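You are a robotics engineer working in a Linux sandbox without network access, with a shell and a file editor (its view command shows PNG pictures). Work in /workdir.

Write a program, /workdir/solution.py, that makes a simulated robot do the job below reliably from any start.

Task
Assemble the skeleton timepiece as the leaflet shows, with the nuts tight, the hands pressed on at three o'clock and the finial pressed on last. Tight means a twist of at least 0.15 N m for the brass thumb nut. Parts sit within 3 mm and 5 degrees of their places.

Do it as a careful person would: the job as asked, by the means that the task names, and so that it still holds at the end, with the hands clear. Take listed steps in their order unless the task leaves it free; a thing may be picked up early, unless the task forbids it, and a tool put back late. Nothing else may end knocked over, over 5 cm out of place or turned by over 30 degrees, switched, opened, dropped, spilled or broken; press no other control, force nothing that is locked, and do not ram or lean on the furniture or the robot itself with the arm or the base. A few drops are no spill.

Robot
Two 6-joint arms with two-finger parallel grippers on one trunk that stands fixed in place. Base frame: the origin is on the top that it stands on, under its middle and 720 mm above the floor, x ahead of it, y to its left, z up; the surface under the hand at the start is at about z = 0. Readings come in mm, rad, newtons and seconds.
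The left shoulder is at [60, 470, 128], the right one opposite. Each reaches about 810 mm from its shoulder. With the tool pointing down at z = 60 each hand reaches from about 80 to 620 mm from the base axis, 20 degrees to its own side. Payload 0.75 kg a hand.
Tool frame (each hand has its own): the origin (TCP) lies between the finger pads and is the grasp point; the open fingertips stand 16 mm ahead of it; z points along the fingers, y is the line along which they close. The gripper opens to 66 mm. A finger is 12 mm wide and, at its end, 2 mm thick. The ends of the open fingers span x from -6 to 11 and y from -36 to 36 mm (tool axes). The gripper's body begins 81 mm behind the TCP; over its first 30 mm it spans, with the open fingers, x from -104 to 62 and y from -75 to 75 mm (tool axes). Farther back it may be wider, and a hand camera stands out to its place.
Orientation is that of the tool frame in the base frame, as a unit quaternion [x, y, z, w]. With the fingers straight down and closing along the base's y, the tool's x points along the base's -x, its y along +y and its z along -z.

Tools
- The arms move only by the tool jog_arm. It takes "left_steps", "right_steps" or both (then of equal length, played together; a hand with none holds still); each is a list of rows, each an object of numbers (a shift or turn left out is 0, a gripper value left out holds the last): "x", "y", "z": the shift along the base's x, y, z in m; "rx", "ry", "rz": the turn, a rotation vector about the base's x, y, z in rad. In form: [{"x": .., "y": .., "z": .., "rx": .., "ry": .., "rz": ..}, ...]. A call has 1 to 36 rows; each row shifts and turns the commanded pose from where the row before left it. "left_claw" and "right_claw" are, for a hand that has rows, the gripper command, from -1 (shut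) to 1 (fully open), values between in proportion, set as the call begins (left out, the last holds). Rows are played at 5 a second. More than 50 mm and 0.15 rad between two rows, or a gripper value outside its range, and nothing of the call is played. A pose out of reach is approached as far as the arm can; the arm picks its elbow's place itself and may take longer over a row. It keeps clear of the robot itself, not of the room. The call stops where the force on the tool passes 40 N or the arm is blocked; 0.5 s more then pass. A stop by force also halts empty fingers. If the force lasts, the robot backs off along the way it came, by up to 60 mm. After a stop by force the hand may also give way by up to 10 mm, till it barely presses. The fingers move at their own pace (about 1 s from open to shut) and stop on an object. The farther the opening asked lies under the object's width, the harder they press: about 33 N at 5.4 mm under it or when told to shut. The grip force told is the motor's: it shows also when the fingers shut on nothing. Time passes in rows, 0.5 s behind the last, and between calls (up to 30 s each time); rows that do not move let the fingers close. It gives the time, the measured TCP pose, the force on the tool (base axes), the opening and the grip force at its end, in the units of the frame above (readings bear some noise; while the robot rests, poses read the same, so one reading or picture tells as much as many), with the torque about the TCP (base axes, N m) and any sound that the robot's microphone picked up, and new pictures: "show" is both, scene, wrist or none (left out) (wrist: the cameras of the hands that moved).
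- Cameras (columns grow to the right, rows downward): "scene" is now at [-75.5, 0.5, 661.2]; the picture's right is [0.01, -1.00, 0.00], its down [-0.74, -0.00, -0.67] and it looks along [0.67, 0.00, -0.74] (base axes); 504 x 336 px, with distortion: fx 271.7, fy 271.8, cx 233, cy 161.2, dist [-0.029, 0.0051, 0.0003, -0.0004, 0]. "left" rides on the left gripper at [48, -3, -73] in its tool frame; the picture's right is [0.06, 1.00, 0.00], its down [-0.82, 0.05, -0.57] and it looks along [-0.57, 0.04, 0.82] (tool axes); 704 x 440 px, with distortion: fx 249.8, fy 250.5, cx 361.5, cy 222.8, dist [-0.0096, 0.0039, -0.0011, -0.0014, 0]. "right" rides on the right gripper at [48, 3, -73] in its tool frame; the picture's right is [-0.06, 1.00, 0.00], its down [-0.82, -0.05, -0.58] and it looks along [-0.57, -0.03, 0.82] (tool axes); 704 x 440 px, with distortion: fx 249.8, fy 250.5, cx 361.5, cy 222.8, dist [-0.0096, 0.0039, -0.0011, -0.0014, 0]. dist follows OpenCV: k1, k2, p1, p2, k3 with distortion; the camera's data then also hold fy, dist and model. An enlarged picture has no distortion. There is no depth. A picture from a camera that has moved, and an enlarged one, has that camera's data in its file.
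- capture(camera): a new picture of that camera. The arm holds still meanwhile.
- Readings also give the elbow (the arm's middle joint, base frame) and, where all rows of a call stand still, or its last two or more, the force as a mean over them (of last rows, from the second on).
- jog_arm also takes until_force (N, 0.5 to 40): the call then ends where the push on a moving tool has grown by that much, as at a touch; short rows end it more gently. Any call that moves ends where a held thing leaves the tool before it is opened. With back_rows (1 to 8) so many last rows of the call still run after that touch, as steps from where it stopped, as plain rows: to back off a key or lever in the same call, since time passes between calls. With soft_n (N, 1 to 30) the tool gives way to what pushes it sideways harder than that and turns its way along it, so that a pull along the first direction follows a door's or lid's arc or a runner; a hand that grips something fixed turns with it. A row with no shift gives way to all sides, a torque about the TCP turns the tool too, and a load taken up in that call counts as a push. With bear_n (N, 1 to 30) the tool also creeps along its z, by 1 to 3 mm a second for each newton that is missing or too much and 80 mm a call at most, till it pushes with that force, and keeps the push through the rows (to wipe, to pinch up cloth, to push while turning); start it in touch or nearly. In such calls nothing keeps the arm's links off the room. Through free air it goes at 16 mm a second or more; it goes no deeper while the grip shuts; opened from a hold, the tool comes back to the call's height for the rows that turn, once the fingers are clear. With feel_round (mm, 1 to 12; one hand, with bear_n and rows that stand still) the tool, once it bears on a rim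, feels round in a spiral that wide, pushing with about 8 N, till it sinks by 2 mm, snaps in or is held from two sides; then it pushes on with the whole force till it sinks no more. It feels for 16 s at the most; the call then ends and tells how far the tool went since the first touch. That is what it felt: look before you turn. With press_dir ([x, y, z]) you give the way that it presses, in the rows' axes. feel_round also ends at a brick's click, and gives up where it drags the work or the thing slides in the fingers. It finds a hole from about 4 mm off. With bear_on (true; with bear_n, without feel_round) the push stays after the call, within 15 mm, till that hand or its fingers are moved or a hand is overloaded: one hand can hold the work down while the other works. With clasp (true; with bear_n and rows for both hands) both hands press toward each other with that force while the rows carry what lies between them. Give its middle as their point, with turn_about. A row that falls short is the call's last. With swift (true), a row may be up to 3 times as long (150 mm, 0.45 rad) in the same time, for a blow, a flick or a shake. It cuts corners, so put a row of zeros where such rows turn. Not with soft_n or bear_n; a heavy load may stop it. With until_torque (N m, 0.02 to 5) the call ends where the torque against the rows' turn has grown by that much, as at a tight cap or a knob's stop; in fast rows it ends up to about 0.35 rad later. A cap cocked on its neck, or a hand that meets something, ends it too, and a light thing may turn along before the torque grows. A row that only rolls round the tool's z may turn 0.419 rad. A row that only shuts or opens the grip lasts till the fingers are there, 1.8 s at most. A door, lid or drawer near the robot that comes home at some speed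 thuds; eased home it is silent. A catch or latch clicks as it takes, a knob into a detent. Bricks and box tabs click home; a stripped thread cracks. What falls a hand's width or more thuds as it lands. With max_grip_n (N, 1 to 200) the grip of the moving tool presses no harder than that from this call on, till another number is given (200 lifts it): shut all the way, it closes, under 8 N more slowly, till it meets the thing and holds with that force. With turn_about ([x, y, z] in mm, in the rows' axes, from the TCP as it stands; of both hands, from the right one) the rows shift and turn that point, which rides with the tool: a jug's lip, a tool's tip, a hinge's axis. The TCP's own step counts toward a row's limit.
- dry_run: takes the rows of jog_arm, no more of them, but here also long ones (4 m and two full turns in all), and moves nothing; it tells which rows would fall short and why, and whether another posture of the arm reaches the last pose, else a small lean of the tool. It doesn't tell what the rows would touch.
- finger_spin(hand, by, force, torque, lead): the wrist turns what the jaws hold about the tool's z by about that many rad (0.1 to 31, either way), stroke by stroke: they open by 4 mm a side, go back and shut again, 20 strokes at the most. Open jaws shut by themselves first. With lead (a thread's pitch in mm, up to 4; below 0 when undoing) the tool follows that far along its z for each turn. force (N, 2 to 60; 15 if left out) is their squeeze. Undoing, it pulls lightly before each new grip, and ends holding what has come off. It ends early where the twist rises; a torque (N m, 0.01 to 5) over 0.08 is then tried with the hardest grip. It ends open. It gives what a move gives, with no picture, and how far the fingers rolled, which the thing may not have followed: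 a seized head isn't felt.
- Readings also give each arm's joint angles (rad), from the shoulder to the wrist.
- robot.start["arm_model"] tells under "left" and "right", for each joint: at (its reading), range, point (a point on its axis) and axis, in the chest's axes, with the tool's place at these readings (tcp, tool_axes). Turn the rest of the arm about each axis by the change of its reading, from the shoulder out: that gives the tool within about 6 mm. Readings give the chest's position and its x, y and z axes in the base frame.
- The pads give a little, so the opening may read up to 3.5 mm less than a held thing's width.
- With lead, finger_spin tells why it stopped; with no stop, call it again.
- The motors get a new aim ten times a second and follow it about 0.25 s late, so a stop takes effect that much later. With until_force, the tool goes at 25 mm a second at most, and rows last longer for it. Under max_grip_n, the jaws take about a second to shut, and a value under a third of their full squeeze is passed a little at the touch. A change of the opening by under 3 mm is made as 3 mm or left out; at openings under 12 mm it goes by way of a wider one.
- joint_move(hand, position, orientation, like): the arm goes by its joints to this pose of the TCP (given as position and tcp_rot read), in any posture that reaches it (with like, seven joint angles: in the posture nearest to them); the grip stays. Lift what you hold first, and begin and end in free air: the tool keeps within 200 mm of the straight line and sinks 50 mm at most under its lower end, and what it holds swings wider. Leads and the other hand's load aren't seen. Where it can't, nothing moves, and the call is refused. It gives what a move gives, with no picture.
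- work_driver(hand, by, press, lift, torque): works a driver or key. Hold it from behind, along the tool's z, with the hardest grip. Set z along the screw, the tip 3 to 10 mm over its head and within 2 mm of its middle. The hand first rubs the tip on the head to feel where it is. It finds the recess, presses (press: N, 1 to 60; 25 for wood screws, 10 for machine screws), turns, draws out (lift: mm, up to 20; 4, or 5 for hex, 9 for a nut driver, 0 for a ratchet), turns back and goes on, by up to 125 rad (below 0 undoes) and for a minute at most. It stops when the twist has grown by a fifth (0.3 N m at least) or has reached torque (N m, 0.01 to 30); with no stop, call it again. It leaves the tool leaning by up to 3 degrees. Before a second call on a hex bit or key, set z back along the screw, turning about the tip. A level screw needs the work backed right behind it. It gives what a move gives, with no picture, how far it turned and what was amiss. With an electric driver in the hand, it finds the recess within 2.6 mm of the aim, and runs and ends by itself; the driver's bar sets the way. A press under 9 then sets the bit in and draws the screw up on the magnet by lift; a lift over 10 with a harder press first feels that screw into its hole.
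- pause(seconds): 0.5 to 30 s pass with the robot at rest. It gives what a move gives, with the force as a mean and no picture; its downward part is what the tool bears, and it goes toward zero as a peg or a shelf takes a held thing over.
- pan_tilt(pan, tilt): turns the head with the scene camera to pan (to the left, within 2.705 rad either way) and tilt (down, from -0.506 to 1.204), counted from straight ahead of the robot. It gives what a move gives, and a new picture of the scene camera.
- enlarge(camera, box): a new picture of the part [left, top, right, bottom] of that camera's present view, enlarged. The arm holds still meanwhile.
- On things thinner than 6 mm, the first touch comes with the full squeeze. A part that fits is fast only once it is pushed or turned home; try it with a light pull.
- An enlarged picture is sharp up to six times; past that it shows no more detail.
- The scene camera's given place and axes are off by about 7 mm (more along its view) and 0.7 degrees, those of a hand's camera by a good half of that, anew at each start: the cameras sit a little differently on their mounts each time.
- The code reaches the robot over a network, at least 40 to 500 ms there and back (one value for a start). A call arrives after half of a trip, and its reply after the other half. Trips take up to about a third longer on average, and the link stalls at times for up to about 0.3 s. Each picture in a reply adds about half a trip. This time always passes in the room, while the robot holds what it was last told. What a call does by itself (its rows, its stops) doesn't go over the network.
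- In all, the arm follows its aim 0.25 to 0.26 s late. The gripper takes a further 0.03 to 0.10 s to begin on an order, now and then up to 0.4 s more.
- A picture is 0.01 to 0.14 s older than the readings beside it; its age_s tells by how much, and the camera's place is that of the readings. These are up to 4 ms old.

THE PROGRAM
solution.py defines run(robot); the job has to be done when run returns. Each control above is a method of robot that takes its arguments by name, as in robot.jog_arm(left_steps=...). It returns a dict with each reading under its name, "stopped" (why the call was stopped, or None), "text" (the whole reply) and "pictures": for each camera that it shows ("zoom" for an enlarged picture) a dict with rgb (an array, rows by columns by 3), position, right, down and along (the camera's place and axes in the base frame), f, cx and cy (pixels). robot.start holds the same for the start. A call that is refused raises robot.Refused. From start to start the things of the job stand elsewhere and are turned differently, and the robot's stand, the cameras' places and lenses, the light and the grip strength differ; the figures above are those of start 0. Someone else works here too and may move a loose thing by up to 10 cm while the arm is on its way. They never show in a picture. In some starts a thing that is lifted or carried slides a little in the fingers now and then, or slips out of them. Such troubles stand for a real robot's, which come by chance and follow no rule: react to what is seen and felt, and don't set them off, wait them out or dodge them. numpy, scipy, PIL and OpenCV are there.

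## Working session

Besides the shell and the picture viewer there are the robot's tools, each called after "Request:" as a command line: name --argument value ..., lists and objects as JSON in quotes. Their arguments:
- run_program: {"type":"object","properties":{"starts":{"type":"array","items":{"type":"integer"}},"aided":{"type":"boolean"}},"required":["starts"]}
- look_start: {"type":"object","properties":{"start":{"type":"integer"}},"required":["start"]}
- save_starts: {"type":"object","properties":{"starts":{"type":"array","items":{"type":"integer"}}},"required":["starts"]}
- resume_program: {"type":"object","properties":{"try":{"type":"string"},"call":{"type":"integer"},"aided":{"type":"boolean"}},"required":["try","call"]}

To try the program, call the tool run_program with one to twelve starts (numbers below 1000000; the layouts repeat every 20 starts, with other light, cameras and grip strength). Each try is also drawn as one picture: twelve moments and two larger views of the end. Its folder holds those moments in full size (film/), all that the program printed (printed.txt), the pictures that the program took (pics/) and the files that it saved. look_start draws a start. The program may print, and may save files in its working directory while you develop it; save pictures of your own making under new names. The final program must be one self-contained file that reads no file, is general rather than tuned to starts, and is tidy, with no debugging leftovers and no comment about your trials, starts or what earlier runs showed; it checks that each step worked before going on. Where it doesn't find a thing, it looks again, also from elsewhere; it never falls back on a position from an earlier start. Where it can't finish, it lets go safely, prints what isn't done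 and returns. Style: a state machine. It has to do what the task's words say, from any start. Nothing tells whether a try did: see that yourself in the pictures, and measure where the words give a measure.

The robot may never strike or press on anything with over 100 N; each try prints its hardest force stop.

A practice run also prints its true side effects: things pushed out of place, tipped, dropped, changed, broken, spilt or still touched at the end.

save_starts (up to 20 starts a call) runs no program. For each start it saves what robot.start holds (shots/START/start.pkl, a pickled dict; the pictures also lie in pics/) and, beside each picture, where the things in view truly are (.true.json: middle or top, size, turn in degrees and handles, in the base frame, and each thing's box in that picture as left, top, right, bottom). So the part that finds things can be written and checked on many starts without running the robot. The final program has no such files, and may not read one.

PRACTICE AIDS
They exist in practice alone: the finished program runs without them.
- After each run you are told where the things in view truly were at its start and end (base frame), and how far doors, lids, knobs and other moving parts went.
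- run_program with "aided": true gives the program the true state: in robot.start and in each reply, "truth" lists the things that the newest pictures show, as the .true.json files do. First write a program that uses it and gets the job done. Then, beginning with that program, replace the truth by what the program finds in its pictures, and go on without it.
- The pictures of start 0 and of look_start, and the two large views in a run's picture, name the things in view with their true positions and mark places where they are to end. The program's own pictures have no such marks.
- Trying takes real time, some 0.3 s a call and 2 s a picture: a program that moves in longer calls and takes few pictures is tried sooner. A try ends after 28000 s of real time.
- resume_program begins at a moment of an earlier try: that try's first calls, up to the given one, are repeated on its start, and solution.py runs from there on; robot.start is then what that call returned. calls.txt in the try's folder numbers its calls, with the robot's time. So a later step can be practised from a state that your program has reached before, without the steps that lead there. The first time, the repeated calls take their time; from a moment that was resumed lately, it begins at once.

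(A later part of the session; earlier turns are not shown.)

```bash
cd /workdir; cat src/z_job.py src/j_scout.py
```

```text
# --------------------------------------------------------------------- job

MAX_MISHAPS, MAX_SEARCHES, MAX_RELAYS, MAX_REGRIPS = 8, 5, 8, 4


class State(Enum):
    CALIBRATE = auto()
    SURVEY = auto()
    CHOOSE = auto()
    LOCATE = auto()
    SEARCH = auto()
    PICK = auto()
    RELAY = auto()
    PUT_BACK = auto()
    LEAVE = auto()
    ALIGN = auto()
    INSERT = auto()
    SEAT = auto()
    SCREW = auto()
    PRESS = auto()
    TAMP = auto()
    CHECK = auto()
    REGRIP = auto()
    RECOVER = auto()
    FINISH = auto()
    DONE = auto()


class Job:
    """The state machine. The method of each state does its work and gives the next state."""

    def __init__(self, robot):
        self.scout = Scout(robot)
        self.scene = self.scout.scene
        self.done = self.mishaps = self.searches = self.relays = self.regrips = 0
        self.handling, self.plate_in_doubt, self.faults = None, False, []

    def run(self, state=State.CALIBRATE):
        while state is not State.DONE:
            try:
                state = getattr(self, state.name.lower())()
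            except (Mishap, ArithmeticError, ValueError, cv2.error) as mishap:
                trace('!!', _tb.format_exc()[-700:]) if not isinstance(mishap, Mishap) else 0  #dev
                print(f"step {self.done + 1}, {state.name.lower()}: {mishap}")
                if self.done >= FRAGILE: return  #dev
                self.mishaps += 1
                self.plate_in_doubt |= state in (State.ALIGN, State.INSERT, State.SEAT, State.SCREW, State.PRESS, State.TAMP, State.CHECK)
                if self.mishaps > MAX_MISHAPS + 3:
                    state = State.FINISH
                elif state not in (State.CALIBRATE, State.SURVEY):
                    state = State.RECOVER

    @property
    def step(self):
        return LEAFLET[self.done]

    def calibrate(self):
        for arm in self.scout.arms:
            self.scout.rest(arm)
        for arm in self.scout.arms:
            self.scout.calibrate(arm)
        return State.SURVEY

    def survey(self):
        self.scout.survey()
        trace('missing', [kind.name for kind in self.scout.missing(KINDS + [BRIDGE])], len(self.scene.parts))  #dev
        return State.CHOOSE

    def choose(self):
        if self.done == STOP: return State.DONE  #dev
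        if self.done == len(LEAFLET) or self.mishaps > MAX_MISHAPS or self.relays > MAX_RELAYS:
            return State.FINISH
        if self.plate_in_doubt:
            return State.LOCATE
        if self.handling:
            return State.CHECK
        parts = [part for part in self.scene.parts if part.kind is self.step.kind and not part.mounted]
        if not parts:
            return State.SEARCH
        move = cheapest(plan_move(self.scout.arms, self.scene, part, self.step, self.relays) for part in parts)
        if move.cost >= NEVER:
            self.scout.lose(move.part, move.part.middle, False)
            raise Mishap("found no way to take it")
        trace('==', self.step.kind.name, move.arm.side, 'final' if move.final else 'relay', 'cost', move.cost, 'pitch', round(np.degrees(move.hold.pitch)), 'h', apply(move.hold.T, PAD)[2], 'from', move.part.middle, round(np.degrees(angle(move.part.T[:3, 2], EZ))), 'to', move.goal[:3, 3], round(np.degrees(angle(move.goal[:3, 2], EZ))))  #dev
        self.handling = Handling(self.scout, move)
        return State.PICK

    def locate(self):
        self.scout.locate_plate()
        self.plate_in_doubt = False
        return State.CHOOSE

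    def search(self):
        if self.searches > MAX_SEARCHES:
            return State.FINISH
        if not self.scout.search(self.step.kind, self.searches):
            self.searches += 1
        return State.CHOOSE

    def pick(self):
        handling = self.handling
        self.scene.tried_grips.append(handling.part.T @ handling.grip)
        if not handling.approach():
            return State.LEAVE
        handling.close_in()
        handling.shut()
        handling.lift()
        return State.ALIGN if handling.final else State.RELAY

    def relay(self):
        self.handling.lay_down()
        return State.LEAVE

    def put_back(self):
        self.handling.put_back()
        return State.LEAVE

    def leave(self):
        """Leaves a part on the bench. If it was laid down other than upright, it may have rolled, and is sought anew."""
        handling, part = self.handling, self.handling.part
        handling.withdraw()
        if handling.origin and part.T[2, 2] < 0.99:
            self.scout.lose(part, part.middle, True)
        self.handling, self.relays = None, self.relays + 1
        return State.CHOOSE

    def align(self):
        self.handling.align(self.step)
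        return State.INSERT

    def insert(self):
        self.handling.insert(self.step)
        return State[self.step.fixing]

    def seat(self):
        self.handling.seat(self.step)
        return State.CHECK

    def screw(self):
        if self.handling.holding:
            self.handling.let_go()
        self.handling.withdraw()
        if not isinstance(self.handling, Screwing):
            self.handling = Screwing(self.scout, self.handling.part, self.step)
        self.handling.tighten()
        return State.CHECK

    def press(self):
        self.handling.press(self.step)
        return State.CHECK

    def tamp(self):
        self.handling.tamp(self.step)
        return State.CHECK

    def check(self):
        """Lets go and looks. A part that is not as it should be is worked on again, unless it is fast."""
        handling, near, name = self.handling, self.handling.holding, self.step.kind.name
        if near:
            handling.let_go()
        else:
            handling.track(self.step)
        gap, askew = handling.inspect(self.step, near)
        handling.engaged = True
        fixed = {"SEAT": True, "SCREW": handling.tight, "PRESS": handling.arm.snapped}[self.step.fixing]
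        if self.step.fixing != "SEAT" and fixed:
            self.faults += [f"the {name} is fast, but sits badly"] * bool(askew > rad(8) or gap > 3.5)
        elif gap > SEATED or askew > rad(3) or not fixed:
            self.regrips += 1
            if self.regrips <= MAX_REGRIPS:
                tampable = self.step.fixing == "PRESS" and gap < 5 and askew < rad(2.5)
                return State.TAMP if tampable and self.regrips % 2 else State.REGRIP
            if gap > 3:
                return State.FINISH
            self.faults.append(f"the {name} may be loose or point aside")
        handling.part.T, handling.part.mounted = self.scene.plate.T @ inv(handling.plate.T) @ handling.goal, True
        self.plate_in_doubt = handling.plate_has_strayed()
        self.done += 1
        self.mishaps = self.searches = self.relays = self.regrips = 0
        self.handling, self.scene.tried_grips = None, []
        handling.withdraw()
        return State.CHOOSE

    def regrip(self):
        """Takes hold again of a part that sits badly on its post."""
        if self.step.kind is not NUT:
            self.handling.take_again(self.step)
        return State[self.step.fixing]

    def recover(self):
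        """Frees the hand. A part that may be on its post stays there, one that is merely held is put back, any other is sought anew."""
        handling = self.handling
        if handling:
            arm = handling.arm
            place = apply(arm.tool(), TIP) if handling.holding else handling.part.middle
            handling.holding &= arm.opening > handling.hold.least
            if handling.holding and not handling.engaged:
                return State.PUT_BACK
            if handling.holding:
                handling.let_go()
            else:
                arm.set_fingers(handling.hold.opening)
                arm.glide(handling.backed(arm.tool(), 25))
            handling.withdraw()
            if not handling.on_post:
                self.scout.lose(handling.part, place, handling.genuine)
                self.handling = None
        return State.CHOOSE

    def finish(self):
        for arm in self.scout.arms:
            with suppress(Mishap):
                arm.set_fingers(OPEN)
                arm.glide(raised(arm.tool(), max(CARRY_HEIGHT - apply(arm.tool(), TIP)[2], 0)))
            with suppress(Mishap):
                self.scout.rest(arm)
        if self.faults or self.done < len(LEAFLET):
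            print("not done:", ", ".join(self.faults + [step.kind.name for step in LEAFLET[self.done:]]))
        return State.DONE


def run(robot):
    Job(robot).run()
# ------------------------------------------------------- getting about, looking

# Views of the plate for the left arm (mirrored for the right): place on the plate, distance, bearing, lean.
PLATE_VIEWS = [((0, 0), 330, 0, 10), ((0, 60), 230, -50, 15), ((0, 0), 250, -70, 30), ((0, -30), 200, -20, 35),
               ((0, 60), 280, -150, 0), ((0, 40), 330, 40, 5), ((-20, 30), 170, -60, 25), ((0, 30), 260, -10, 15),
               ((0, 20), 300, -40, 5), ((0, 50), 220, 20, 20)]
CELLS = [np.array([x, side * y, 20.0]) for side in (1, -1)
         for x, y in [(200, 130), (350, 130), (500, 130), (500, 380), (350, 380), (200, 380)]]
SURE = 0.66


class Scout:
    """Moves the arms about above the bench, and keeps the scene up to date with their cameras."""

    def __init__(self, robot):
        self.arms = [Arm(robot, "left"), Arm(robot, "right")]
        self.calibration = Calibration(self.arms)
        self.scene = Scene()
        self.false_leads, self.hunches, self.examined, self.last_seen = [], [], [], {}

    @staticmethod
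    def rest(arm):
        point = arm.shoulder * [1, 0.85, 0] + [220, 0, 260]
        T = pose(point, tool_axes(arm.bearing(point), 0))
        if np.linalg.norm(arm.tool()[:3, 3] - point) > 40:
            arm.travel(T)

    def travel(self, arm, T, opening=None):
        """Takes one arm to a pose, with the other out of its way."""
        self.rest(self.arms[1 - self.arms.index(arm)])
        arm.travel(T, opening)

    def nearest_arm(self, point):
        return min(self.arms, key=lambda arm: np.linalg.norm(arm.shoulder - point))

    def view(self, arm, point, distance, bearing=0.0, lean=0.1, slant=0.17):
        """Takes the camera to where it sees a point, as nearly in the wanted way as it can."""
        X, room = hand_points(OPEN)
        ways = [(abs(extra) + 0.3 * pull + farther / 150, farther, pull, extra)
                for extra in rad(np.arange(-10, 50, 5)) for pull in (0, 0.3, 0.6, 1) for farther in (0, 20, 45, 80)]
        for _, farther, pull, extra in sorted(ways):
            T = arm.viewpoint(point, distance + farther, bearing + pull * wrap(arm.bearing(point) - bearing), lean + extra, slant)
            hand = apply(T, X)
            clear = hand[:, 2].min() > CARRY_HEIGHT and arm.crowding(T) < 10
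            if clear and arm.leeway(T) > 0.15 and (self.scene.distances(hand) - room).min() > 10:
                self.travel(arm, T, OPEN)
                return True
        return False

    # The plate

    def sight_plate(self, arm, view, reach):
        """Looks at the plate in one way, and learns from it if it shows well."""
        (x, y), distance, bearing, lean = view
        if not self.view(arm, apply(self.scene.plate.T, [x, -arm.sign * y, 20]), distance, -arm.sign * rad(bearing), rad(lean)):
            return False
        shape = self.scene.assembly()
        fit = seek_plate(arm.picture(), arm.mat, shape, self.scene.plate.T, reach)
        if fit is None:
            return False
        picture = arm.picture(apply(fit.T, PLATE.corners))
        fit = fit_edges([picture], shape, fit.T, np.zeros(3), stiffness(0.02, 5), (6, 4, 3, 2, 2))
        if fit.support < 0.65:
            return False
        self.scene.move_plate(self.calibration.learn(arm, fit))
        return True

    def calibrate(self, arm):
        arm.find_mount()
        good = 0
        for view in PLATE_VIEWS:
            good += self.sight_plate(arm, view, 40 if good else 150)
            if good == 6:
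                break
        if good < 3:
            raise Mishap("the plate was not made out")
        arm.gauge_friction()

    def locate_plate(self):
        """Finds the plate anew, in case it was moved."""
        self.calibration.forget_plate()
        seen = 0
        for view, arm in product(PLATE_VIEWS[:4], self.arms):
            seen += self.sight_plate(arm, view, 30 if seen else 120)
            if seen == 2:
                return
        raise Mishap("the plate was not made out")

    # The parts

    def missing(self, kinds):
        """Those of the kinds of which fewer parts are known than the leaflet needs."""
        known = [part.kind for part in self.scene.parts]
        return [kind for kind in kinds if known.count(kind) < sum(step.kind is kind for step in LEAFLET)]

    def accept(self, guess):
        """Notes a guessed part, unless its place is taken, it has twice proved false there, or all of its kind are mounted."""
        kind, middle = guess.kind, apply(guess.T, guess.kind.centre)
        taken = any(np.linalg.norm(middle - part.middle) < 9 for part in self.scene.parts)
        failures = sum(part.kind is kind and np.linalg.norm(middle - part.middle) < 9 for part in self.false_leads)
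        mounted = sum(part.kind is kind and part.mounted for part in self.scene.parts)
        if taken or failures > 1 or mounted == sum(step.kind is kind for step in LEAFLET):
            return False
        self.scene.add(Thing(kind, guess.T))
        return True

    def lose(self, part, place, genuine):
        """Forgets a part, which is to be sought again from some place."""
        self.scene.parts.remove(part)
        self.false_leads += [part] * (not genuine)
        if genuine or part.kind not in self.last_seen:
            self.last_seen[part.kind] = np.r_[place[:2], 20]

    def close_look(self, point, bearing):
        arm, plate = self.nearest_arm(point), self.scene.plate.T
        plate = plate if SHEET.distance(apply(inv(plate), [*point[:2], PLATE_LEVEL])[None]) < 1 and point[2] > PLATE_LEVEL else None
        return self.view(arm, point, 220, bearing, slant=0.45) and Sighting(arm.picture(point + ring(52, 0, 8)), arm.mat, point, plate)

    def examine(self, spots, wanted, bearing):
        """Looks closely at spots (each with the picture that showed it); gives the looks that left doubt."""
        doubts = []
        for seen_in, point in spots:
            near = [other for other in self.examined if np.linalg.norm(point - other) < 12]
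            near += [doubt for doubt in doubts if np.linalg.norm(point - doubt.point) < 24]
            if near or self.scene.accounts_for(seen_in, point) or not set(self.missing(wanted)) - {BRIDGE}:
                continue
            self.examined.append(point)
            sighting = self.close_look(point, bearing)
            while sighting and not self.scene.accounts_for(sighting.picture, point):
                guess = sighting.identify(KINDS, self.scene.things(), False)
                if not (guess and guess.trust > SURE and self.accept(guess)):
                    doubts.append(sighting)
                    break
        return doubts

    def resolve(self, doubts, wanted, bearing):
        """Tries the missing kinds, in any posture, on close looks that showed no part standing flat.

        What seems to be there is looked at from another side, too.
        """
        for sighting in doubts:
            kinds = [kind for kind in self.missing(wanted) if kind is not BRIDGE]
            unknown = kinds and not self.scene.accounts_for(sighting.picture, sighting.point)
            guess = unknown and sighting.identify(kinds, self.scene.things(), True)
            if guess and guess.trust > 0.5:
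                middle = apply(guess.T, guess.kind.centre)
                other = self.close_look(middle, bearing - 1.9 * np.sign(middle[1]))
                trust = other.weigh(guess, self.scene.things()) if other else guess.trust - 0.1
                trace('hunch', guess.kind.name, middle, np.degrees(angle(guess.T[:3, 2], EZ)), guess.trust, trust, _tr(_NAMES.get(guess.kind.name, guess.kind.name), middle))  #dev
                guess.trust = (guess.trust + trust) / 2
                if not (guess.trust > SURE and self.accept(guess)):
                    self.hunches.append(guess)

    def follow_hunches(self):
        """Makes do with doubtful sightings of parts that are still missing."""
        for guess in sorted(self.hunches, key=lambda guess: -guess.trust):
            if guess.trust > 0.48 and self.missing([guess.kind]):
                self.accept(guess)

    def sweep(self, points, wanted, bearing=0.0, only_new=False):
        """Looks down on these points, then closely at what stands out there; gives the wide pictures."""
        views, doubts, faint = [], [], []
        for arm in self.arms:
            spots = []
            for point in points:
                if self.nearest_arm(point) is arm and self.view(arm, point, 330, bearing):
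                    picture = arm.picture()
                    views.append((picture, arm.mat))
                    if BRIDGE in self.missing(wanted):
                        fit = seek_bridge(picture, arm.mat, pose(point), 200, self.scene.things())
                        if fit and fit.support > 0.6:
                            closer = arm.picture(apply(fit.T, ring(55, 0, 8)))
                            self.scene.add(Thing(BRIDGE, turn_bridge(closer, fit.T)))
                    spots += [(strength, picture, picture.on_level(picture.project(spot), 24)[0])
                              for spot, strength in bench_plan(picture, arm.mat).spots(self.scene.things(), 385)
                              if not only_new or self.scene.aside(spot[None])[1] > 4]
            doubts += self.examine([spot[1:] for spot in spots if spot[0] > 0.6], wanted, bearing)
            faint += [spot for spot in spots if spot[0] <= 0.6]
        self.resolve(doubts, wanted, bearing)
        faint = [spot[1:] for spot in sorted(faint, key=lambda spot: -spot[0]) if not self.scene.accounts_for(*spot[1:])]
        self.resolve(self.examine(faint[:2 + len(points) // 3], wanted, bearing), wanted, bearing)
        return views

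    def sweep_plate(self, wanted, bearing):
        """Looks for what has fallen on the plate."""
        plate = self.scene.plate.T
        arm = self.nearest_arm(plate[:3, 3])
        if self.view(arm, plate[:3, 3], 290, bearing):
            picture = arm.picture(apply(plate, PLATE.corners))
            plan = Plan(picture, arm.mat, plate[:3, 3], 150, BENCH_DENSITY, plate)
            spots = islice(plan.spots([Thing(POSTS, plate)] + self.scene.parts, 385), 3)
            spots = [(picture, picture.on_level(picture.project(spot), PLATE_LEVEL + 12)[0]) for spot, _ in spots]
            self.resolve(self.examine(spots, wanted, bearing), wanted, bearing)

    def survey(self):
        self.hunches, self.examined = [], []
        views = self.sweep(CELLS, KINDS + [BRIDGE])
        self.follow_hunches()
        self.scene.map_clutter(views)

    def search(self, kind, attempt):
        """Looks for a part where it was last seen, then ever farther from there.

        The first time, what lay there from the start is passed over; later it is all seen from other sides.
        """
        self.hunches, self.examined = [], []
        place, known, bearing = self.last_seen.get(kind), len(self.scene.parts), (0, 0.8, -0.8)[attempt % 3]
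        cells = CELLS + [plate := self.scene.plate.middle]
        for cell in cells if place is None else [place] + sorted(cells, key=lambda cell: np.linalg.norm(cell - place)):
            if cell is plate:
                self.sweep_plate([kind], bearing)
            else:
                self.sweep([cell], [kind], bearing, place is not None and attempt % 3 == 0)
            if any(part.kind is kind for part in self.scene.parts[known:]):
                return True
        self.follow_hunches()
        return False
```

```bash
cd /workdir; cat src/f_arm.py src/d_parts.py
```

```text
# -------------------------------------------------------------------- arms

class Mishap(Exception):
    """A step went wrong in a way that can be tried again."""


JOINTS = [0, 1, 3, 4, 5, 6]
JERKS = np.array([1.5, 3, 5, 1, 1, 1.5]) / 1000
STIFFNESS = np.array([43, 265, 227, 10.4, 37, 10.4])
OPEN = 66
TIP = np.array([2.5, 0, 16])
PAD = TIP - 4 * EZ
HULL = np.array([TIP] + [(x, y, -81) for x in (-104, 62) for y in (-75, 0, 75)] + [(0, 0, -140), (0, 0, -200)])
HULL_ROOM = np.array([20] + [0] * 6 + [40, 40])


def tool_axes(bearing, lean):
    """The fingers point down, leaning out along a bearing; the camera is on the side behind that bearing."""
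    return rot(EZ * bearing) @ rot(EY * (np.pi - lean))


def finger_section(back, opening, side):
    """The four corners of a finger, so far back from its tip (tool frame)."""
    near, far = 7.4 + 0.2 * back + 0.9 * max(back - 52, 0), -2.4 - 0.35 * back
    inner, outer = opening / 2 + 0.1 * back, opening / 2 + 1.6 + 0.46 * back
    return np.array([[x, side * y, TIP[2] - back] for x in (near, far) for y in (inner, outer)])


def finger_edges(opening):
    lines = []
    for side in (-1, 1):
        tip, back = finger_section(0, opening, side), finger_section(30, opening, side)
        for A, B, n in (tip[1], back[1], 16), (tip[2], back[2], 14), (tip[0], tip[2], 10):
            lines.append((A + 0.06 * (B - A), A + 0.94 * (B - A), n))
    return [Lines(lines)]


class Arm:
    """One arm: its kinematics, its joints' friction, its gripper and its camera.

    Joint angles are those that the motors read; poses are true ones, as far as `errors`
    (six joint offsets, a small turn of the camera and a small shift of the hand) is known.
    """

    def __init__(self, robot, side):
        self.robot, self.side = robot, side
        start, model = robot.start, robot.start["arm_model"][side]
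        points = np.array(model["point"])[JOINTS]
        upper = points[2] - points[1]
        self.shoulder = points[1] + start["chest position"]
        self.links = np.linalg.norm([upper, points[4] - points[2], model["tcp"] - points[4]], axis=1)
        self.sign = np.sign(model["axis"][0][2])
        self.knee = np.arctan2(cross(model["axis"][1], EZ) @ upper, upper[2]) - model["at"][1]
        self.range = np.array(model["range"])[JOINTS]
        self.range[2, 0], self.range[3], self.range[4, 0] = self.knee + 0.25, (-1.9, 1.9), 0.2
        self.errors, self.snapped = np.zeros(12), False
        self.note(start)
        self.lose_aim()
        self.friction = np.array([6, 12.3, 9, 2, 2.5, 4.5]) / 1000
        self.told_mount = inv(self.forward(self.q)) @ self.told_camera(start["pictures"][side])
        self.mount = self.told_mount
        self.wide = Picture(start["pictures"][side], self.camera())
        self.mat = np.array([85.0, 120.0, 150.0])

    # Kinematics

    def forward(self, q):
        waist = rot(EZ * self.sign * q[0])
        upper, fore = waist @ rot(EY * (q[1] + self.knee)), waist @ rot(EY * (q[1] + q[2]))
        hand = fore @ rot(EZ * self.sign * q[3]) @ rot(EY * q[4]) @ rot(EZ * self.sign * q[5])
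        return pose(self.shoulder + np.c_[upper[:, 2], fore[:, 2], hand[:, 2]] @ self.links, hand)

    def inverse(self, T):
        """Joint angles for a pose or an array of poses; out of reach, the arm is stretched."""
        R, (a, b, c) = T[..., :3, :3], self.links
        x, y, z = np.moveaxis(T[..., :3, 3] - c * R[..., 2] - self.shoulder, -1, 0)
        waist = np.arctan2(y, x)
        bend = np.arccos(np.clip((x * x + y * y + z * z - a * a - b * b) / (2 * a * b), -1, 1))
        upper = np.arctan2(np.hypot(x, y), z) - np.arctan2(b * np.sin(bend), a + b * np.cos(bend))
        M = Rotation.from_euler("ZY", np.stack([waist, upper + bend], -1)).inv().as_matrix() @ R
        return np.stack([self.sign * waist, upper - self.knee, bend + self.knee,
                         self.sign * np.arctan2(M[..., 1, 2], M[..., 0, 2]), np.arccos(np.clip(M[..., 2, 2], -1, 1)),
                         self.sign * np.arctan2(M[..., 2, 1], -M[..., 2, 0])], -1)

    def joints(self, T):
        return self.inverse(T @ pose(-self.errors[9:])) - self.errors[:6]

    def leeway(self, T):
        """How far the joints are from their limits at a pose (negative: out of reach)."""
        q = self.joints(T)
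        return np.minimum(q - self.range[:, 0], self.range[:, 1] - q).min(-1)

    def crowding(self, T):
        """By how many mm the hand comes too near the robot's trunk or the arm's own base, at a pose or an array of poses."""
        X = placed(T, HULL)
        trunk, foot = np.hypot(X[..., 0], X[..., 1]) - HULL_ROOM, np.linalg.norm(X - self.shoulder * [1, 1, 0], axis=-1)
        palm = np.linalg.norm(T[..., :3, 3] - 40 * T[..., :3, 2] - self.shoulder * [1, 1, 0] - 40 * EZ, axis=-1)
        return np.maximum(np.maximum(95 - trunk, 160 - foot).max(-1), np.maximum(195 - palm, 0))

    def reachable(self, T):
        """The pose itself or, if that is out of reach, the nearest one with the hand leaning about its fingertips."""
        if self.leeway(T) > 0:
            return T
        tip = apply(T, TIP)
        across = unit(cross(EZ, tip - self.shoulder))
        poses = np.array([moved(T, np.r_[across * lean, 0, 0, 0], tip) for lean in sorted(np.arange(-0.7, 0.7, 0.02), key=abs)])
        able = self.leeway(poses) > 0
        if not able.any():
            raise Mishap("the way is out of reach")
        return poses[able.argmax()]

    def tool(self, q=None):
        return self.forward((self.q if q is None else q) + self.errors[:6]) @ pose(self.errors[9:])

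    def camera(self, errors=None):
        errors = self.errors if errors is None else errors
        return self.forward(self.q + errors[:6]) @ moved(self.mount, errors[6:], TIP)

    def bearing(self, point):
        return heading(point - self.shoulder)

    # Moving

    def ask(self, control, **arguments):
        try:
            reply = getattr(self.robot, control)(**arguments)
        except self.robot.Refused as refusal:
            raise Mishap(f"{control} was refused: {refusal}") from refusal
        self.snapped |= "snap" in (reply.get("heard") or "")
        return reply

    def note(self, reply):
        side = self.side
        self.q = self.inverse(pose(reply[side + "_position"], Rotation.from_quat(reply[side + "_tcp_rot"]).as_matrix()))
        self.opening = reply[side + "_grip_width"]
        self.force, self.torque = np.array(reply[side + "_wrist_force"]), np.array(reply[side + "_torque"])
        self.stopped, self.text = reply["stopped"], reply["text"]

    def command(self, aims, opening=None, **options):
        """Sends the motors' aim through these joint angles."""
        rows, before = [], self.forward(self.aim)
        for aim in aims:
            after = self.forward(aim)
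            step = np.r_[(after[:3, 3] - before[:3, 3]) / 1000, rotvec(after[:3, :3] @ before[:3, :3].T)]
            n = int(max(np.linalg.norm(step[:3]) / 0.049, np.linalg.norm(step[3:]) / 0.149) / (3 if options.get("swift") else 1)) + 1
            rows += [dict(zip(("x", "y", "z", "rx", "ry", "rz"), map(float, step / n)))] * n
            before = after
        if opening is not None:
            options[self.side + "_claw"] = float(np.clip(2 * opening / OPEN - 1, -1, 1))
        self.aim = aims[-1]
        for first in range(0, len(rows), 36):
            self.note(self.ask("jog_arm", **{self.side + "_steps": rows[first:first + 36]}, **options))
            if self.stopped or "out of reach" in self.text:
                self.lose_aim()
                raise Mishap(self.stopped or "the arm fell short of its way")

    def lose_aim(self):
        """After the robot has moved its aim by itself, takes it to be where the arm is."""
        self.aim, self.due, self.sure, self.way = self.q.copy(), self.q.copy(), False, np.zeros(6)

    def fix_aim(self):
        """In free air, sets the motors' aim to a known pose."""
        T = self.forward(self.aim)
        self.note(self.ask("joint_move", hand=self.side, position=T[:3, 3].tolist(), like=np.insert(self.aim, 2, 0).tolist(),
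                           orientation=Rotation.from_matrix(T[:3, :3]).as_quat().tolist()))
        self.due, self.sure, self.way = self.q.copy(), True, np.zeros(6)

    def play(self, q):
        """How far each joint trails its aim; the shoulder's friction grows with its load."""
        wrist = self.forward(q) @ pose(-self.links[2] * EZ)
        return self.friction * [1, 0.42 + np.hypot(*(wrist[:3, 3] - self.shoulder)[:2]) / 900, 1, 1, 1, 1]

    def follow(self, path, opening=None, touching=False, **options):
        """Moves the joints through a path. A joint that turns back is first led across its friction.

        A joint that stays still is relieved of its strain, so that it doesn't creep.
        The path begins where the joints are or, when `touching` something, where they would be without it.
        """
        aims, aim, q = [], self.aim, self.due if touching else self.q
        moving = np.abs(path - q).max(0) > 1e-9
        for goal in path:
            step = goal - q
            step[(np.abs(step) < 0.0007) & (step * self.way <= 0)] = 0
            way = moving * np.where(step == 0, self.way, np.sign(step))
            aim, q, self.way = aim + step + (way - self.way) * self.play(goal), q + step, way
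            aims.append(aim)
        self.due = q
        self.command(aims, opening, **options)

    def line(self, start, end, pace=45):
        """Joint angles along a straight move, `pace` mm or less to a row."""
        shift, twist = end[:3, 3] - start[:3, 3], rotvec(end[:3, :3] @ start[:3, :3].T)
        n = int(max(np.linalg.norm(shift) / pace, np.linalg.norm(twist) / 0.13)) + 1
        poses = [pose(start[:3, 3] + s * shift, rot(s * twist) @ start[:3, :3]) for s in np.arange(1, n + 1) / n]
        return [self.joints(self.reachable(T)) for T in poses]

    def arc(self, start, end):
        """Joint angles along an even move of all joints."""
        coarse = np.array([self.forward(q) for q in np.linspace(start, end, 9)])
        length = np.linalg.norm(np.diff(coarse[:, :3, 3], axis=0), axis=1).max() * 8
        twist = max(np.linalg.norm(rotvec(B[:3, :3] @ A[:3, :3].T)) for A, B in zip(coarse, coarse[1:])) * 8
        return list(np.linspace(start, end, int(max(length / 46, twist / 0.14)) + 2)[1:])

    def travel(self, T, opening=None):
        """Swings the arm to a pose, never lower on the way than a straight line would be."""
        if np.abs(self.aim - self.q).max() > 0.06:
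            trace('!! aim lost', self.aim - self.q)  #dev
            self.lose_aim()
        if not self.sure:
            self.fix_aim()
        path = self.arc(self.q, self.joints(self.reachable(T)))
        poses = np.array([self.tool(q) for q in path])
        poses[:, 2, 3] = np.maximum(poses[:, 2, 3], np.linspace(self.tool()[2, 3], T[2, 3], len(path) + 1)[1:])
        self.follow([high if leeway > 0 else q for q, high, leeway in zip(path, self.joints(poses), self.leeway(poses))], opening)

    def glide(self, T, pace=45, opening=None):
        self.follow(self.line(self.tool(), T, pace), opening)

    def steer(self, T, points, slack=1.0, gain=1.0):
        """A short move that brings some points of the tool to where pose T has them, in height within the slack.

        The big joints move in jerks, so they are left still where the others can make up for them.
        """
        def error(q):
            tool = self.tool(q)
            miss = (apply(tool, points) - apply(T, points)) / [0.2, 0.2, slack]
            return np.r_[miss.ravel(), rotvec(tool @ inv(T)) / [0.005, 0.005, 0.012]]

        T = self.reachable(T)
        goal = self.joints(T)
        J = np.stack([error(goal + 1e-4 * e) / 1e-4 for e in np.eye(6)], 1)
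        risk, plans = ((J * JERKS) ** 2).sum(0), []
        for still in product((False, True), repeat=6):
            still, miss = np.array(still), self.q - goal
            miss[~still] = np.linalg.lstsq(J[:, ~still], -J[:, still] @ miss[still], rcond=None)[0]
            plans.append(((error(goal + miss) ** 2).sum() + risk[~still].sum(), goal + miss))
        self.inch(self.q, self.q + gain * (min(plans, key=lambda plan: plan[0])[1] - self.q))

    def lowering(self, point):
        """The change of the joints that lowers a point of the tool by 1 mm: of the shoulder alone, which keeps it closely in line."""
        nudge = 1e-4 * np.eye(6)[1]
        return nudge / (apply(self.tool(), point) - apply(self.tool(self.q + nudge), point))[2]

    def sink(self, depth, point, touching=False):
        start = self.due if touching else self.q
        self.inch(start, start + depth * self.lowering(point), touching)

    def inch(self, start, end, touching=False):
        rows = int(np.linalg.norm((self.tool(start) - self.tool(end))[:3, 3]) / 5) + 2
        self.follow(list(np.linspace(start, end, rows)[1:]) + [end], touching=touching)

    def stir(self, size=1.0, harder=0.005):
        """Circles the fingertips in a widening spiral, pressing down a little harder."""
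        s = np.linspace(0, 1, 19)[1:]
        radius, phase = size * (0.35 + 0.65 * s), 6 * np.pi * s
        shifts = np.c_[0 * s, harder * s, 0 * s, 0.022 * radius * np.sin(phase), 0.014 * radius * np.cos(phase), 0 * s]
        rest = shifts[-1] * np.eye(6)[1]
        self.due = self.due + rest
        self.command(list(self.aim + shifts) + [self.aim + rest])

    def rub(self, size):
        """Takes the load off the hand and lets it grow again slowly, while the wrist rocks and sways.

        A part that bears on a post is thus drawn across the post's middle time and again.
        """
        s = np.linspace(0, 1, 33)
        shifts = np.outer(8 * s, self.lowering(PAD))
        shifts[:, 3:5] = size * np.c_[0.014 * np.sin(4 * np.pi * s), 0.017 * np.sin(14 * np.pi * s)]
        self.follow([self.q] * 2 + list(self.q + shifts) + [self.q + shifts[-1]], touching=True)

    def wiggle(self, radius, sway=0.0):
        """Works the whole hand twice round a small level circle, swaying it to and fro about the upright."""
        phases, T = np.linspace(0, 4 * np.pi, 17), self.tool(self.due)
        twists = [[0, 0, sway * np.sin(1.5 * a), radius * np.cos(a), radius * np.sin(a), 0] for a in phases] + [[0] * 6] * 2
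        self.follow([self.joints(moved(T, np.array(twist, float), apply(T, PAD))) for twist in twists], touching=True)

    def push(self, force, point):
        """Strains the joints so that a point of the tool presses straight down harder by so many newtons.

        It eases off at the end, so that nothing gives way between two calls, when no sound is told.
        """
        rates = np.array([apply(self.tool(self.q + 1e-4 * e) - self.tool(), point)[2] for e in np.eye(6)]) / 1e-4
        strain = -rates / 1000 / STIFFNESS
        self.due = self.due + force * strain
        self.command([self.aim + (force + extra) * strain for extra in (0, 3, 3, 3, 3, 3, 0)])

    def load(self):
        """How hard the tool bears down. The elbow's friction shows as a force that is mostly level, and is taken out."""
        return self.force[2] - 0.3 * self.force[:2] @ unit((self.tool()[:3, 3] - self.shoulder)[:2])

    def relax(self):
        """Takes the strain out of the joints, so that the hand stays put when it lets go."""
        self.follow([self.q, self.q], touching=True)

    def set_fingers(self, opening, **options):
        self.command([self.aim], opening, **options)

    def gauge_friction(self):
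        """Rocks all joints to and fro, and takes their friction from how far they trail."""
        here, lags = self.aim, []
        for way in (1, -1, 1, -1):
            self.command([here - way * 0.035] * 2 + [here - way * 0.02, here - way * 0.01, here, here])
            lags.append(way * (here - self.q))
        found = np.clip(np.mean(lags, axis=0) * self.friction / self.play(here), 0.001, 0.025)
        self.friction = self.friction + [0.75, 0.3, 0.35, 0.5, 0.3, 0.6] * (found - self.friction)
        self.way = -np.ones(6)
        trace('friction', self.friction * 1000)  #dev

    # Seeing

    @staticmethod
    def told_camera(data):
        return pose(data["position"], square_up(np.c_[data["right"], data["down"], data["along"]]))

    def picture(self, X=None, masked=True):
        """A new picture: the whole view, or an enlargement that takes in the points X."""
        if X is None:
            data = self.ask("capture", camera=self.side)["pictures"][self.side]
        else:
            data = self.ask("enlarge", camera=self.side, box=self.box(X))["pictures"]["zoom"]
        self.q = self.inverse(self.told_camera(data) @ inv(self.told_mount))
        picture = Picture(data, self.camera())
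        if masked:
            self.mask_fingers(picture)
        if X is None:
            mat = mat_colour(picture)
            self.mat = self.mat if mat is None else mat
        return picture

    def box(self, X):
        self.wide.camera, size = self.camera(), self.wide.size
        uv = np.clip(self.wide.project(X), 0, size)
        span = np.ceil(size * np.clip((np.ptp(uv, axis=0) / size).max(), 1 / 6, 1)).astype(int)
        corner = np.clip((uv.min(0) + uv.max(0) - span) / 2, 0, size - span).astype(int)
        return [int(v) for v in np.r_[corner, corner + span]]

    def mask_fingers(self, picture):
        for side in (-1, 1):
            for backs in (-0.6, 50), (50, 72):
                sections = np.vstack([finger_section(back, self.opening - 0.8, side) for back in backs])
                sections += [[0.7, 0, 0], [0.7, 1.2 * side, 0], [-0.7, 0, 0], [-0.7, 1.2 * side, 0]] * 2
                picture.block(apply(self.tool(), sections))

    def find_mount(self):
        """Finds where the camera truly sits, from the fingertips' outline at two openings."""
        views = []
        for opening in (24, OPEN):
            self.set_fingers(opening)
            span = TIP + [[x, y, 0] for x in (-28, 22) for y in (-self.opening / 2 - 22, self.opening / 2 + 22)]
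            views.append((self.picture(apply(self.tool(), span), masked=False), self.opening))
        tool, prior = self.tool(), stiffness(0.001, 8)
        toward = unit(apply(tool, TIP) - self.camera()[:3, 3])
        guesses = [pose(toward * depth) @ tool for depth in np.arange(-12, 12.1, 1.5)]
        fits = [seek_edges(picture, finger_edges(opening), guesses, TIP, prior, 12) for picture, opening in views]
        if min(fit.support for fit in fits) < 0.5:
            raise Mishap("the fingertips were not made out")
        weights = [fit.information[3:, 3:] for fit in fits]
        tip = np.linalg.solve(sum(weights), sum(w @ fit.pivot for w, fit in zip(weights, fits)))
        self.mount = pose(TIP - apply(inv(tool), tip)) @ self.mount

    def viewpoint(self, point, distance, bearing, lean, slant):
        """The tool's pose from which the camera sees a point at a slant to the fingers."""
        R = tool_axes(bearing, lean)
        return pose(point - R @ (self.mount[:3, 3] + distance * rot(-slant * EY) @ EZ), R)


# ------------------------------------------------------------------- parts
# A part's frame has its origin in the middle of its foot and z up its bore.

class Kind:
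    """A kind of part: its shape, and the bands (radius, from z, to z) where fingers may hold it.

    It is `keyed` if it matters which way it points. `plainness` tells how readily its edges
    are met in pictures, `vividness` how well its colours usually stand out. `balance` is the
    height of its centre of mass, if that is not about half way up.
    """

    def __init__(self, name, solids, bands=(), keyed=False, reversible=False, plainness=1.0, vividness=0.55, balance=None):
        self.name, self.solids, self.bands = name, solids, bands
        self.keyed, self.reversible, self.plainness, self.vividness = keyed, reversible, plainness, vividness
        self.corners = np.vstack([solid.corners() for solid in solids])
        self.core = np.vstack([solid.corners() for solid in solids if type(solid) is Round] or [self.corners])
        self.height = self.corners[:, 2].max()
        self.centre = EZ * (self.height + self.corners[:, 2].min()) / 2
        self.balance = self.centre if balance is None else EZ * balance
        self.radius = np.linalg.norm(self.corners - self.centre, axis=1).max()
        self.sprawling = any(np.hypot(*self.corners.T[:2]).max() > 1.5 * band[0] for band in bands)
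        self.lumps = [solid.corners() for solid in solids] if self.radius > 100 else [self.corners]
        self.painted = [(solid, solid.corners()) for solid in solids if solid.colour is not None]

    def distance(self, X):
        return np.minimum.reduce([solid.distance(X) for solid in self.solids])

    def ways_to_lay(self):
        """Tilts at which the part may be let go on a level, each with the tilt at which it comes to rest, and its fall."""
        degrees = np.arange(181)
        height = -(np.c_[np.sin(rad(degrees)), 0 * degrees, np.cos(rad(degrees))] @ (self.core - self.balance).T).min(1)
        near = np.clip(degrees[:, None] + np.arange(-3, 4), 0, 180)
        rest = near[degrees, height[near].argmin(1)]
        for _ in range(6):
            rest = rest[rest]
        return [(rad(i), rad(rest[i]), height[i] - height[rest[i]]) for i in degrees
                if rest[i] == i or i % 15 == 0 and i - 8 > rest[i] == rest[min(i + 10, 180)]]


class Thing:
    """A part, or the plate, with its best known pose."""

    def __init__(self, kind, T):
        self.kind, self.T, self.mounted = kind, T, False

    @property
    def middle(self):
        return apply(self.T, self.kind.centre)


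def arbor(z):
    """The steel tube of a wheel, split where its disc sits."""
    return [Round(STEEL, 0, z, 5.75, bore=2.5, edges="bwi"), Round(STEEL, z, 44, 5.75, bore=2.5, edges="twi")]


def wheel(name, colour, top, tips, roots, inner, plainness=1.0):
    disc = [Round(None, top - 2, top, tips, bore=inner, edges="tb"),
            Round(None, top - 2, top, roots, bore=inner, edges="t"),
            Round(colour, top - 2, top, (tips + roots) / 2 - 0.3, bore=inner, edges="i"),
            Round(STEEL, top - 9, top - 3, 7.5, edges="")]
    return Kind(name, arbor(top - 2) + disc, [(5.75, top, 44), (5.75, 0, top - 9)], plainness=plainness, balance=11 + top / 2)


def pointer(name, half_width, shoulder, length):
    blade = [(5.5, -half_width), (shoulder, -half_width), (length, 0), (shoulder, half_width), (5.5, half_width)]
    return Kind(name, [Slab(DARK, 0, 1.5, blade, 1), Round(DARK, 0, 10, 6.2, bore=2.5)], [(6.2, 0, 10)], keyed=True, plainness=0.9)


def anchor_arms():
    pieces = [(5, -2.2), (16.4, 10.9), (15.4, 14.9), (3.3, -0.1)], [(16.4, 10.9), (19.6, 18.4), (15.4, 19.4), (15.4, 14.9)]
    pieces += tuple([(-x, y) for x, y in piece[::-1]] for piece in pieces)
    return [Slab(DARK, 27.9, 31.7, piece) for piece in pieces]


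def disc_mark(z, r, at=(0, 0)):
    return Round(DARK, z - 0.1, z + 0.01, r, edges="t", at=at)


BARREL = Kind("mainspring barrel", [Round(BRASS, 0, 12, 25, bore=2.5, edges="bwi"), Round(BRASS, 12, 14, 28.8, edges=""),
                                    Round(None, 12, 14, 29.8, edges="tb"), Round(None, 12, 14.01, 27.8, edges="t"),
                                    arbor(14)[1]], [(5.75, 14, 44), (25, 0, 12)], plainness=1.1, vividness=0.75, balance=9)
CENTRE = wheel("center wheel", BRASS, 19, 26.8, 24.8, 22)
THIRD = wheel("third wheel", BRASS, 23, 22.8, 20.8, 18)
FOURTH = wheel("fourth wheel", BRASS, 27, 19.8, 17.8, 15)
ESCAPE = wheel("escape wheel", STEEL, 31, 14.2, 12.2, 10, 0.87)
ANCHOR = Kind("pallet anchor", arbor(28) + [Round(STEEL, 43.9, 44, 5.75, bore=2.5, edges="")] + anchor_arms(),
              [(5.75, 32, 44), (5.75, 0, 28)], keyed=True, vividness=0.36)
STEM = Kind("bell stem", [Round(DARK, 0, 50, 8, bore=3.5)], [(8, 0, 50)], reversible=True, vividness=0.38)
PILLAR = Kind("brass pillar", [Round(BRASS, 0, 4, 9, bore=3.5), Round(BRASS, 4, 41, 7, edges="w"),
                               Round(BRASS, 41, 45, 9, bore=3.5)], [(7, 5, 40)], reversible=True, plainness=0.9)
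BELL = Kind("steel bell", [Round(None, 0, 8, 26, edges="bw"), Round(STEEL, 8, 14, 24, 22, edges=""),
                           Round(STEEL, 14, 19.9, 22, 10, edges=""), disc_mark(20, 3.7)], [(26, 0, 8)],
            plainness=1.15, vividness=0.8)
BRIDGE = Kind("bridge bar", [Slab(BRASS, 0, 8, rectangle(10, 124), 3)]
              + [Hole(DARK, 0, 8, r, at=(0, y)) for r, y in ((3.4, 112), (3.1, 32), (3.4, -112))], [(10, 0, 8)], keyed=True)
NUT = Kind("brass thumb nut", [Round(BRASS, 0, 4, 7, bore=3.35, edges="bwi"), Round(None, 3.9, 4, 7, edges="t"),
                               Round(BRASS, 4, 13, 11, bore=3.35, edges=""), Round(BRASS, 12.9, 13, 11, bore=3.35, edges="i"),
                               Round(None, 4, 13, 11.5, bore=3.35, edges="tbw"),
                               Round(None, 4, 13, 11, bore=3.35, edges="t")], [(11.5, 4, 13)], plainness=1.2, vividness=0.6)
DIAL = Kind("clock face", [Round(None, 0, 4, 6, edges=""), Round(BRASS, 4, 13, 28),
                           Round(STEEL, 13, 13.4, 27.05, edges="t"), disc_mark(13.4, 2.96)], [(28, 4, 13)], keyed=True, vividness=0.7)
HOUR = pointer("hour hand", 2.5, 11.9, 16.9)
MINUTE = pointer("minute hand", 1.5, 18.2, 26.2)
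FINIAL = Kind("finial", [Round(BRASS, 0, 8.5, 6.55, bore=2.5, edges="bwi"), Round(BRASS, 8.5, 11, 6.55, 6.02, edges="tw"),
                         Round(BRASS, 11, 12.4, 6.02, 3.5, edges="w"), Round(BRASS, 12.4, 13, 3.5, 1, edges="")], [(6.5, 0, 9)],
              plainness=0.88)
POINTED = (ANCHOR, HOUR, MINUTE)

# The plate's frame has its origin in the middle of the brass sheet, on top. Its pins stand in a row along y.
ROW = -22
BELL_STUD = (38, -50)
STUDS = [(ROW, 118), (ROW, -106), BELL_STUD]
TALL_PIN = (ROW, 38)
STUD_TOP, PIN_TOP, TALL_PIN_TOP = 62.7, 40, 90
MAT, TABLE, PLATE_LEVEL = 10, 0, 36


def pin(at, top):
    return [Round(STEEL, 0, top - 2, 2, edges="bw", at=at), Round(STEEL, top - 2, top, 2, 0.9, edges="tw", at=at)]


def stud(at):
    return [Round(STEEL, 0, 52, 3, edges="bw", at=at), Round(STEEL, 52, STUD_TOP - 0.6, 3, edges="w", at=at),
            Round(STEEL, STUD_TOP - 0.6, STUD_TOP, 3, 2.4, edges="t", at=at)]


PLATE_BODY = [Slab(BRASS, -22, -5, rectangle(72.2, 134.4), 8), Slab(BRASS, -1.4, 0, rectangle(65.05, 127.55), 4)]
PLATE_POSTS = sum([pin((ROW, y), PIN_TOP) for y in (75, 4, -26, -53, -80)] + [stud(at) for at in STUDS],
                  pin(TALL_PIN, TALL_PIN_TOP))
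PLATE = Kind("plate", PLATE_BODY + PLATE_POSTS, keyed=True)
SHEET, POSTS = Kind("sheet", PLATE_BODY[1:]), Kind("posts", PLATE_POSTS)
KINDS = [BARREL, CENTRE, THIRD, FOURTH, ESCAPE, ANCHOR, STEM, PILLAR, BELL, NUT, DIAL, HOUR, MINUTE, FINIAL]


class Step:
    """One step of the leaflet: which part goes on which post, how high it sits, and which way it points.

    `mouth` is how high in the part its bore begins, `bite` how deep the post has to go in to be surely in the bore.
    """

    def __init__(self, kind, post, top, height, yaw=0, fixing="SEAT", mouth=0, bore=(0, 0), bite=3.5):
        self.kind, self.fixing, self.bite = kind, fixing, bite
        self.tip = np.array([*post, top], float)
        self.mouth = np.array([*bore, mouth], float)
        self.seat = pose([*post, height], rot(EZ * rad(yaw))) @ pose([-bore[0], -bore[1], 0])
        self.travel = top - height - mouth


BRIDGE_MIDDLE = Step(BRIDGE, TALL_PIN, TALL_PIN_TOP, 45, bore=(0, 32), bite=5.5)
BRIDGE_END = Step(BRIDGE, STUDS[1], STUD_TOP, 45, bore=(0, -112))
LEAFLET = [
    Step(BARREL, (ROW, 75), PIN_TOP, 0),
    Step(CENTRE, TALL_PIN, TALL_PIN_TOP, 0),
    Step(THIRD, (ROW, 4), PIN_TOP, 0),
    Step(FOURTH, (ROW, -26), PIN_TOP, 0),
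    Step(ESCAPE, (ROW, -53), PIN_TOP, 0),
    Step(ANCHOR, (ROW, -80), PIN_TOP, 0),
    Step(STEM, BELL_STUD, STUD_TOP, 0),
    *[Step(PILLAR, post, STUD_TOP, 0) for post in STUDS[:2]],
    Step(BELL, BELL_STUD, STUD_TOP, 33, mouth=17),
    BRIDGE_MIDDLE,
    *[Step(NUT, post, STUD_TOP, 53, fixing="SCREW", bite=1.9) for post in STUDS],
    Step(DIAL, TALL_PIN, TALL_PIN_TOP, 49, mouth=4),
    Step(HOUR, TALL_PIN, TALL_PIN_TOP, 63, yaw=-90, fixing="PRESS"),
    Step(MINUTE, TALL_PIN, TALL_PIN_TOP, 73, fixing="PRESS"),
    Step(FINIAL, TALL_PIN, TALL_PIN_TOP, 83, fixing="PRESS", bite=1.9),
]
```

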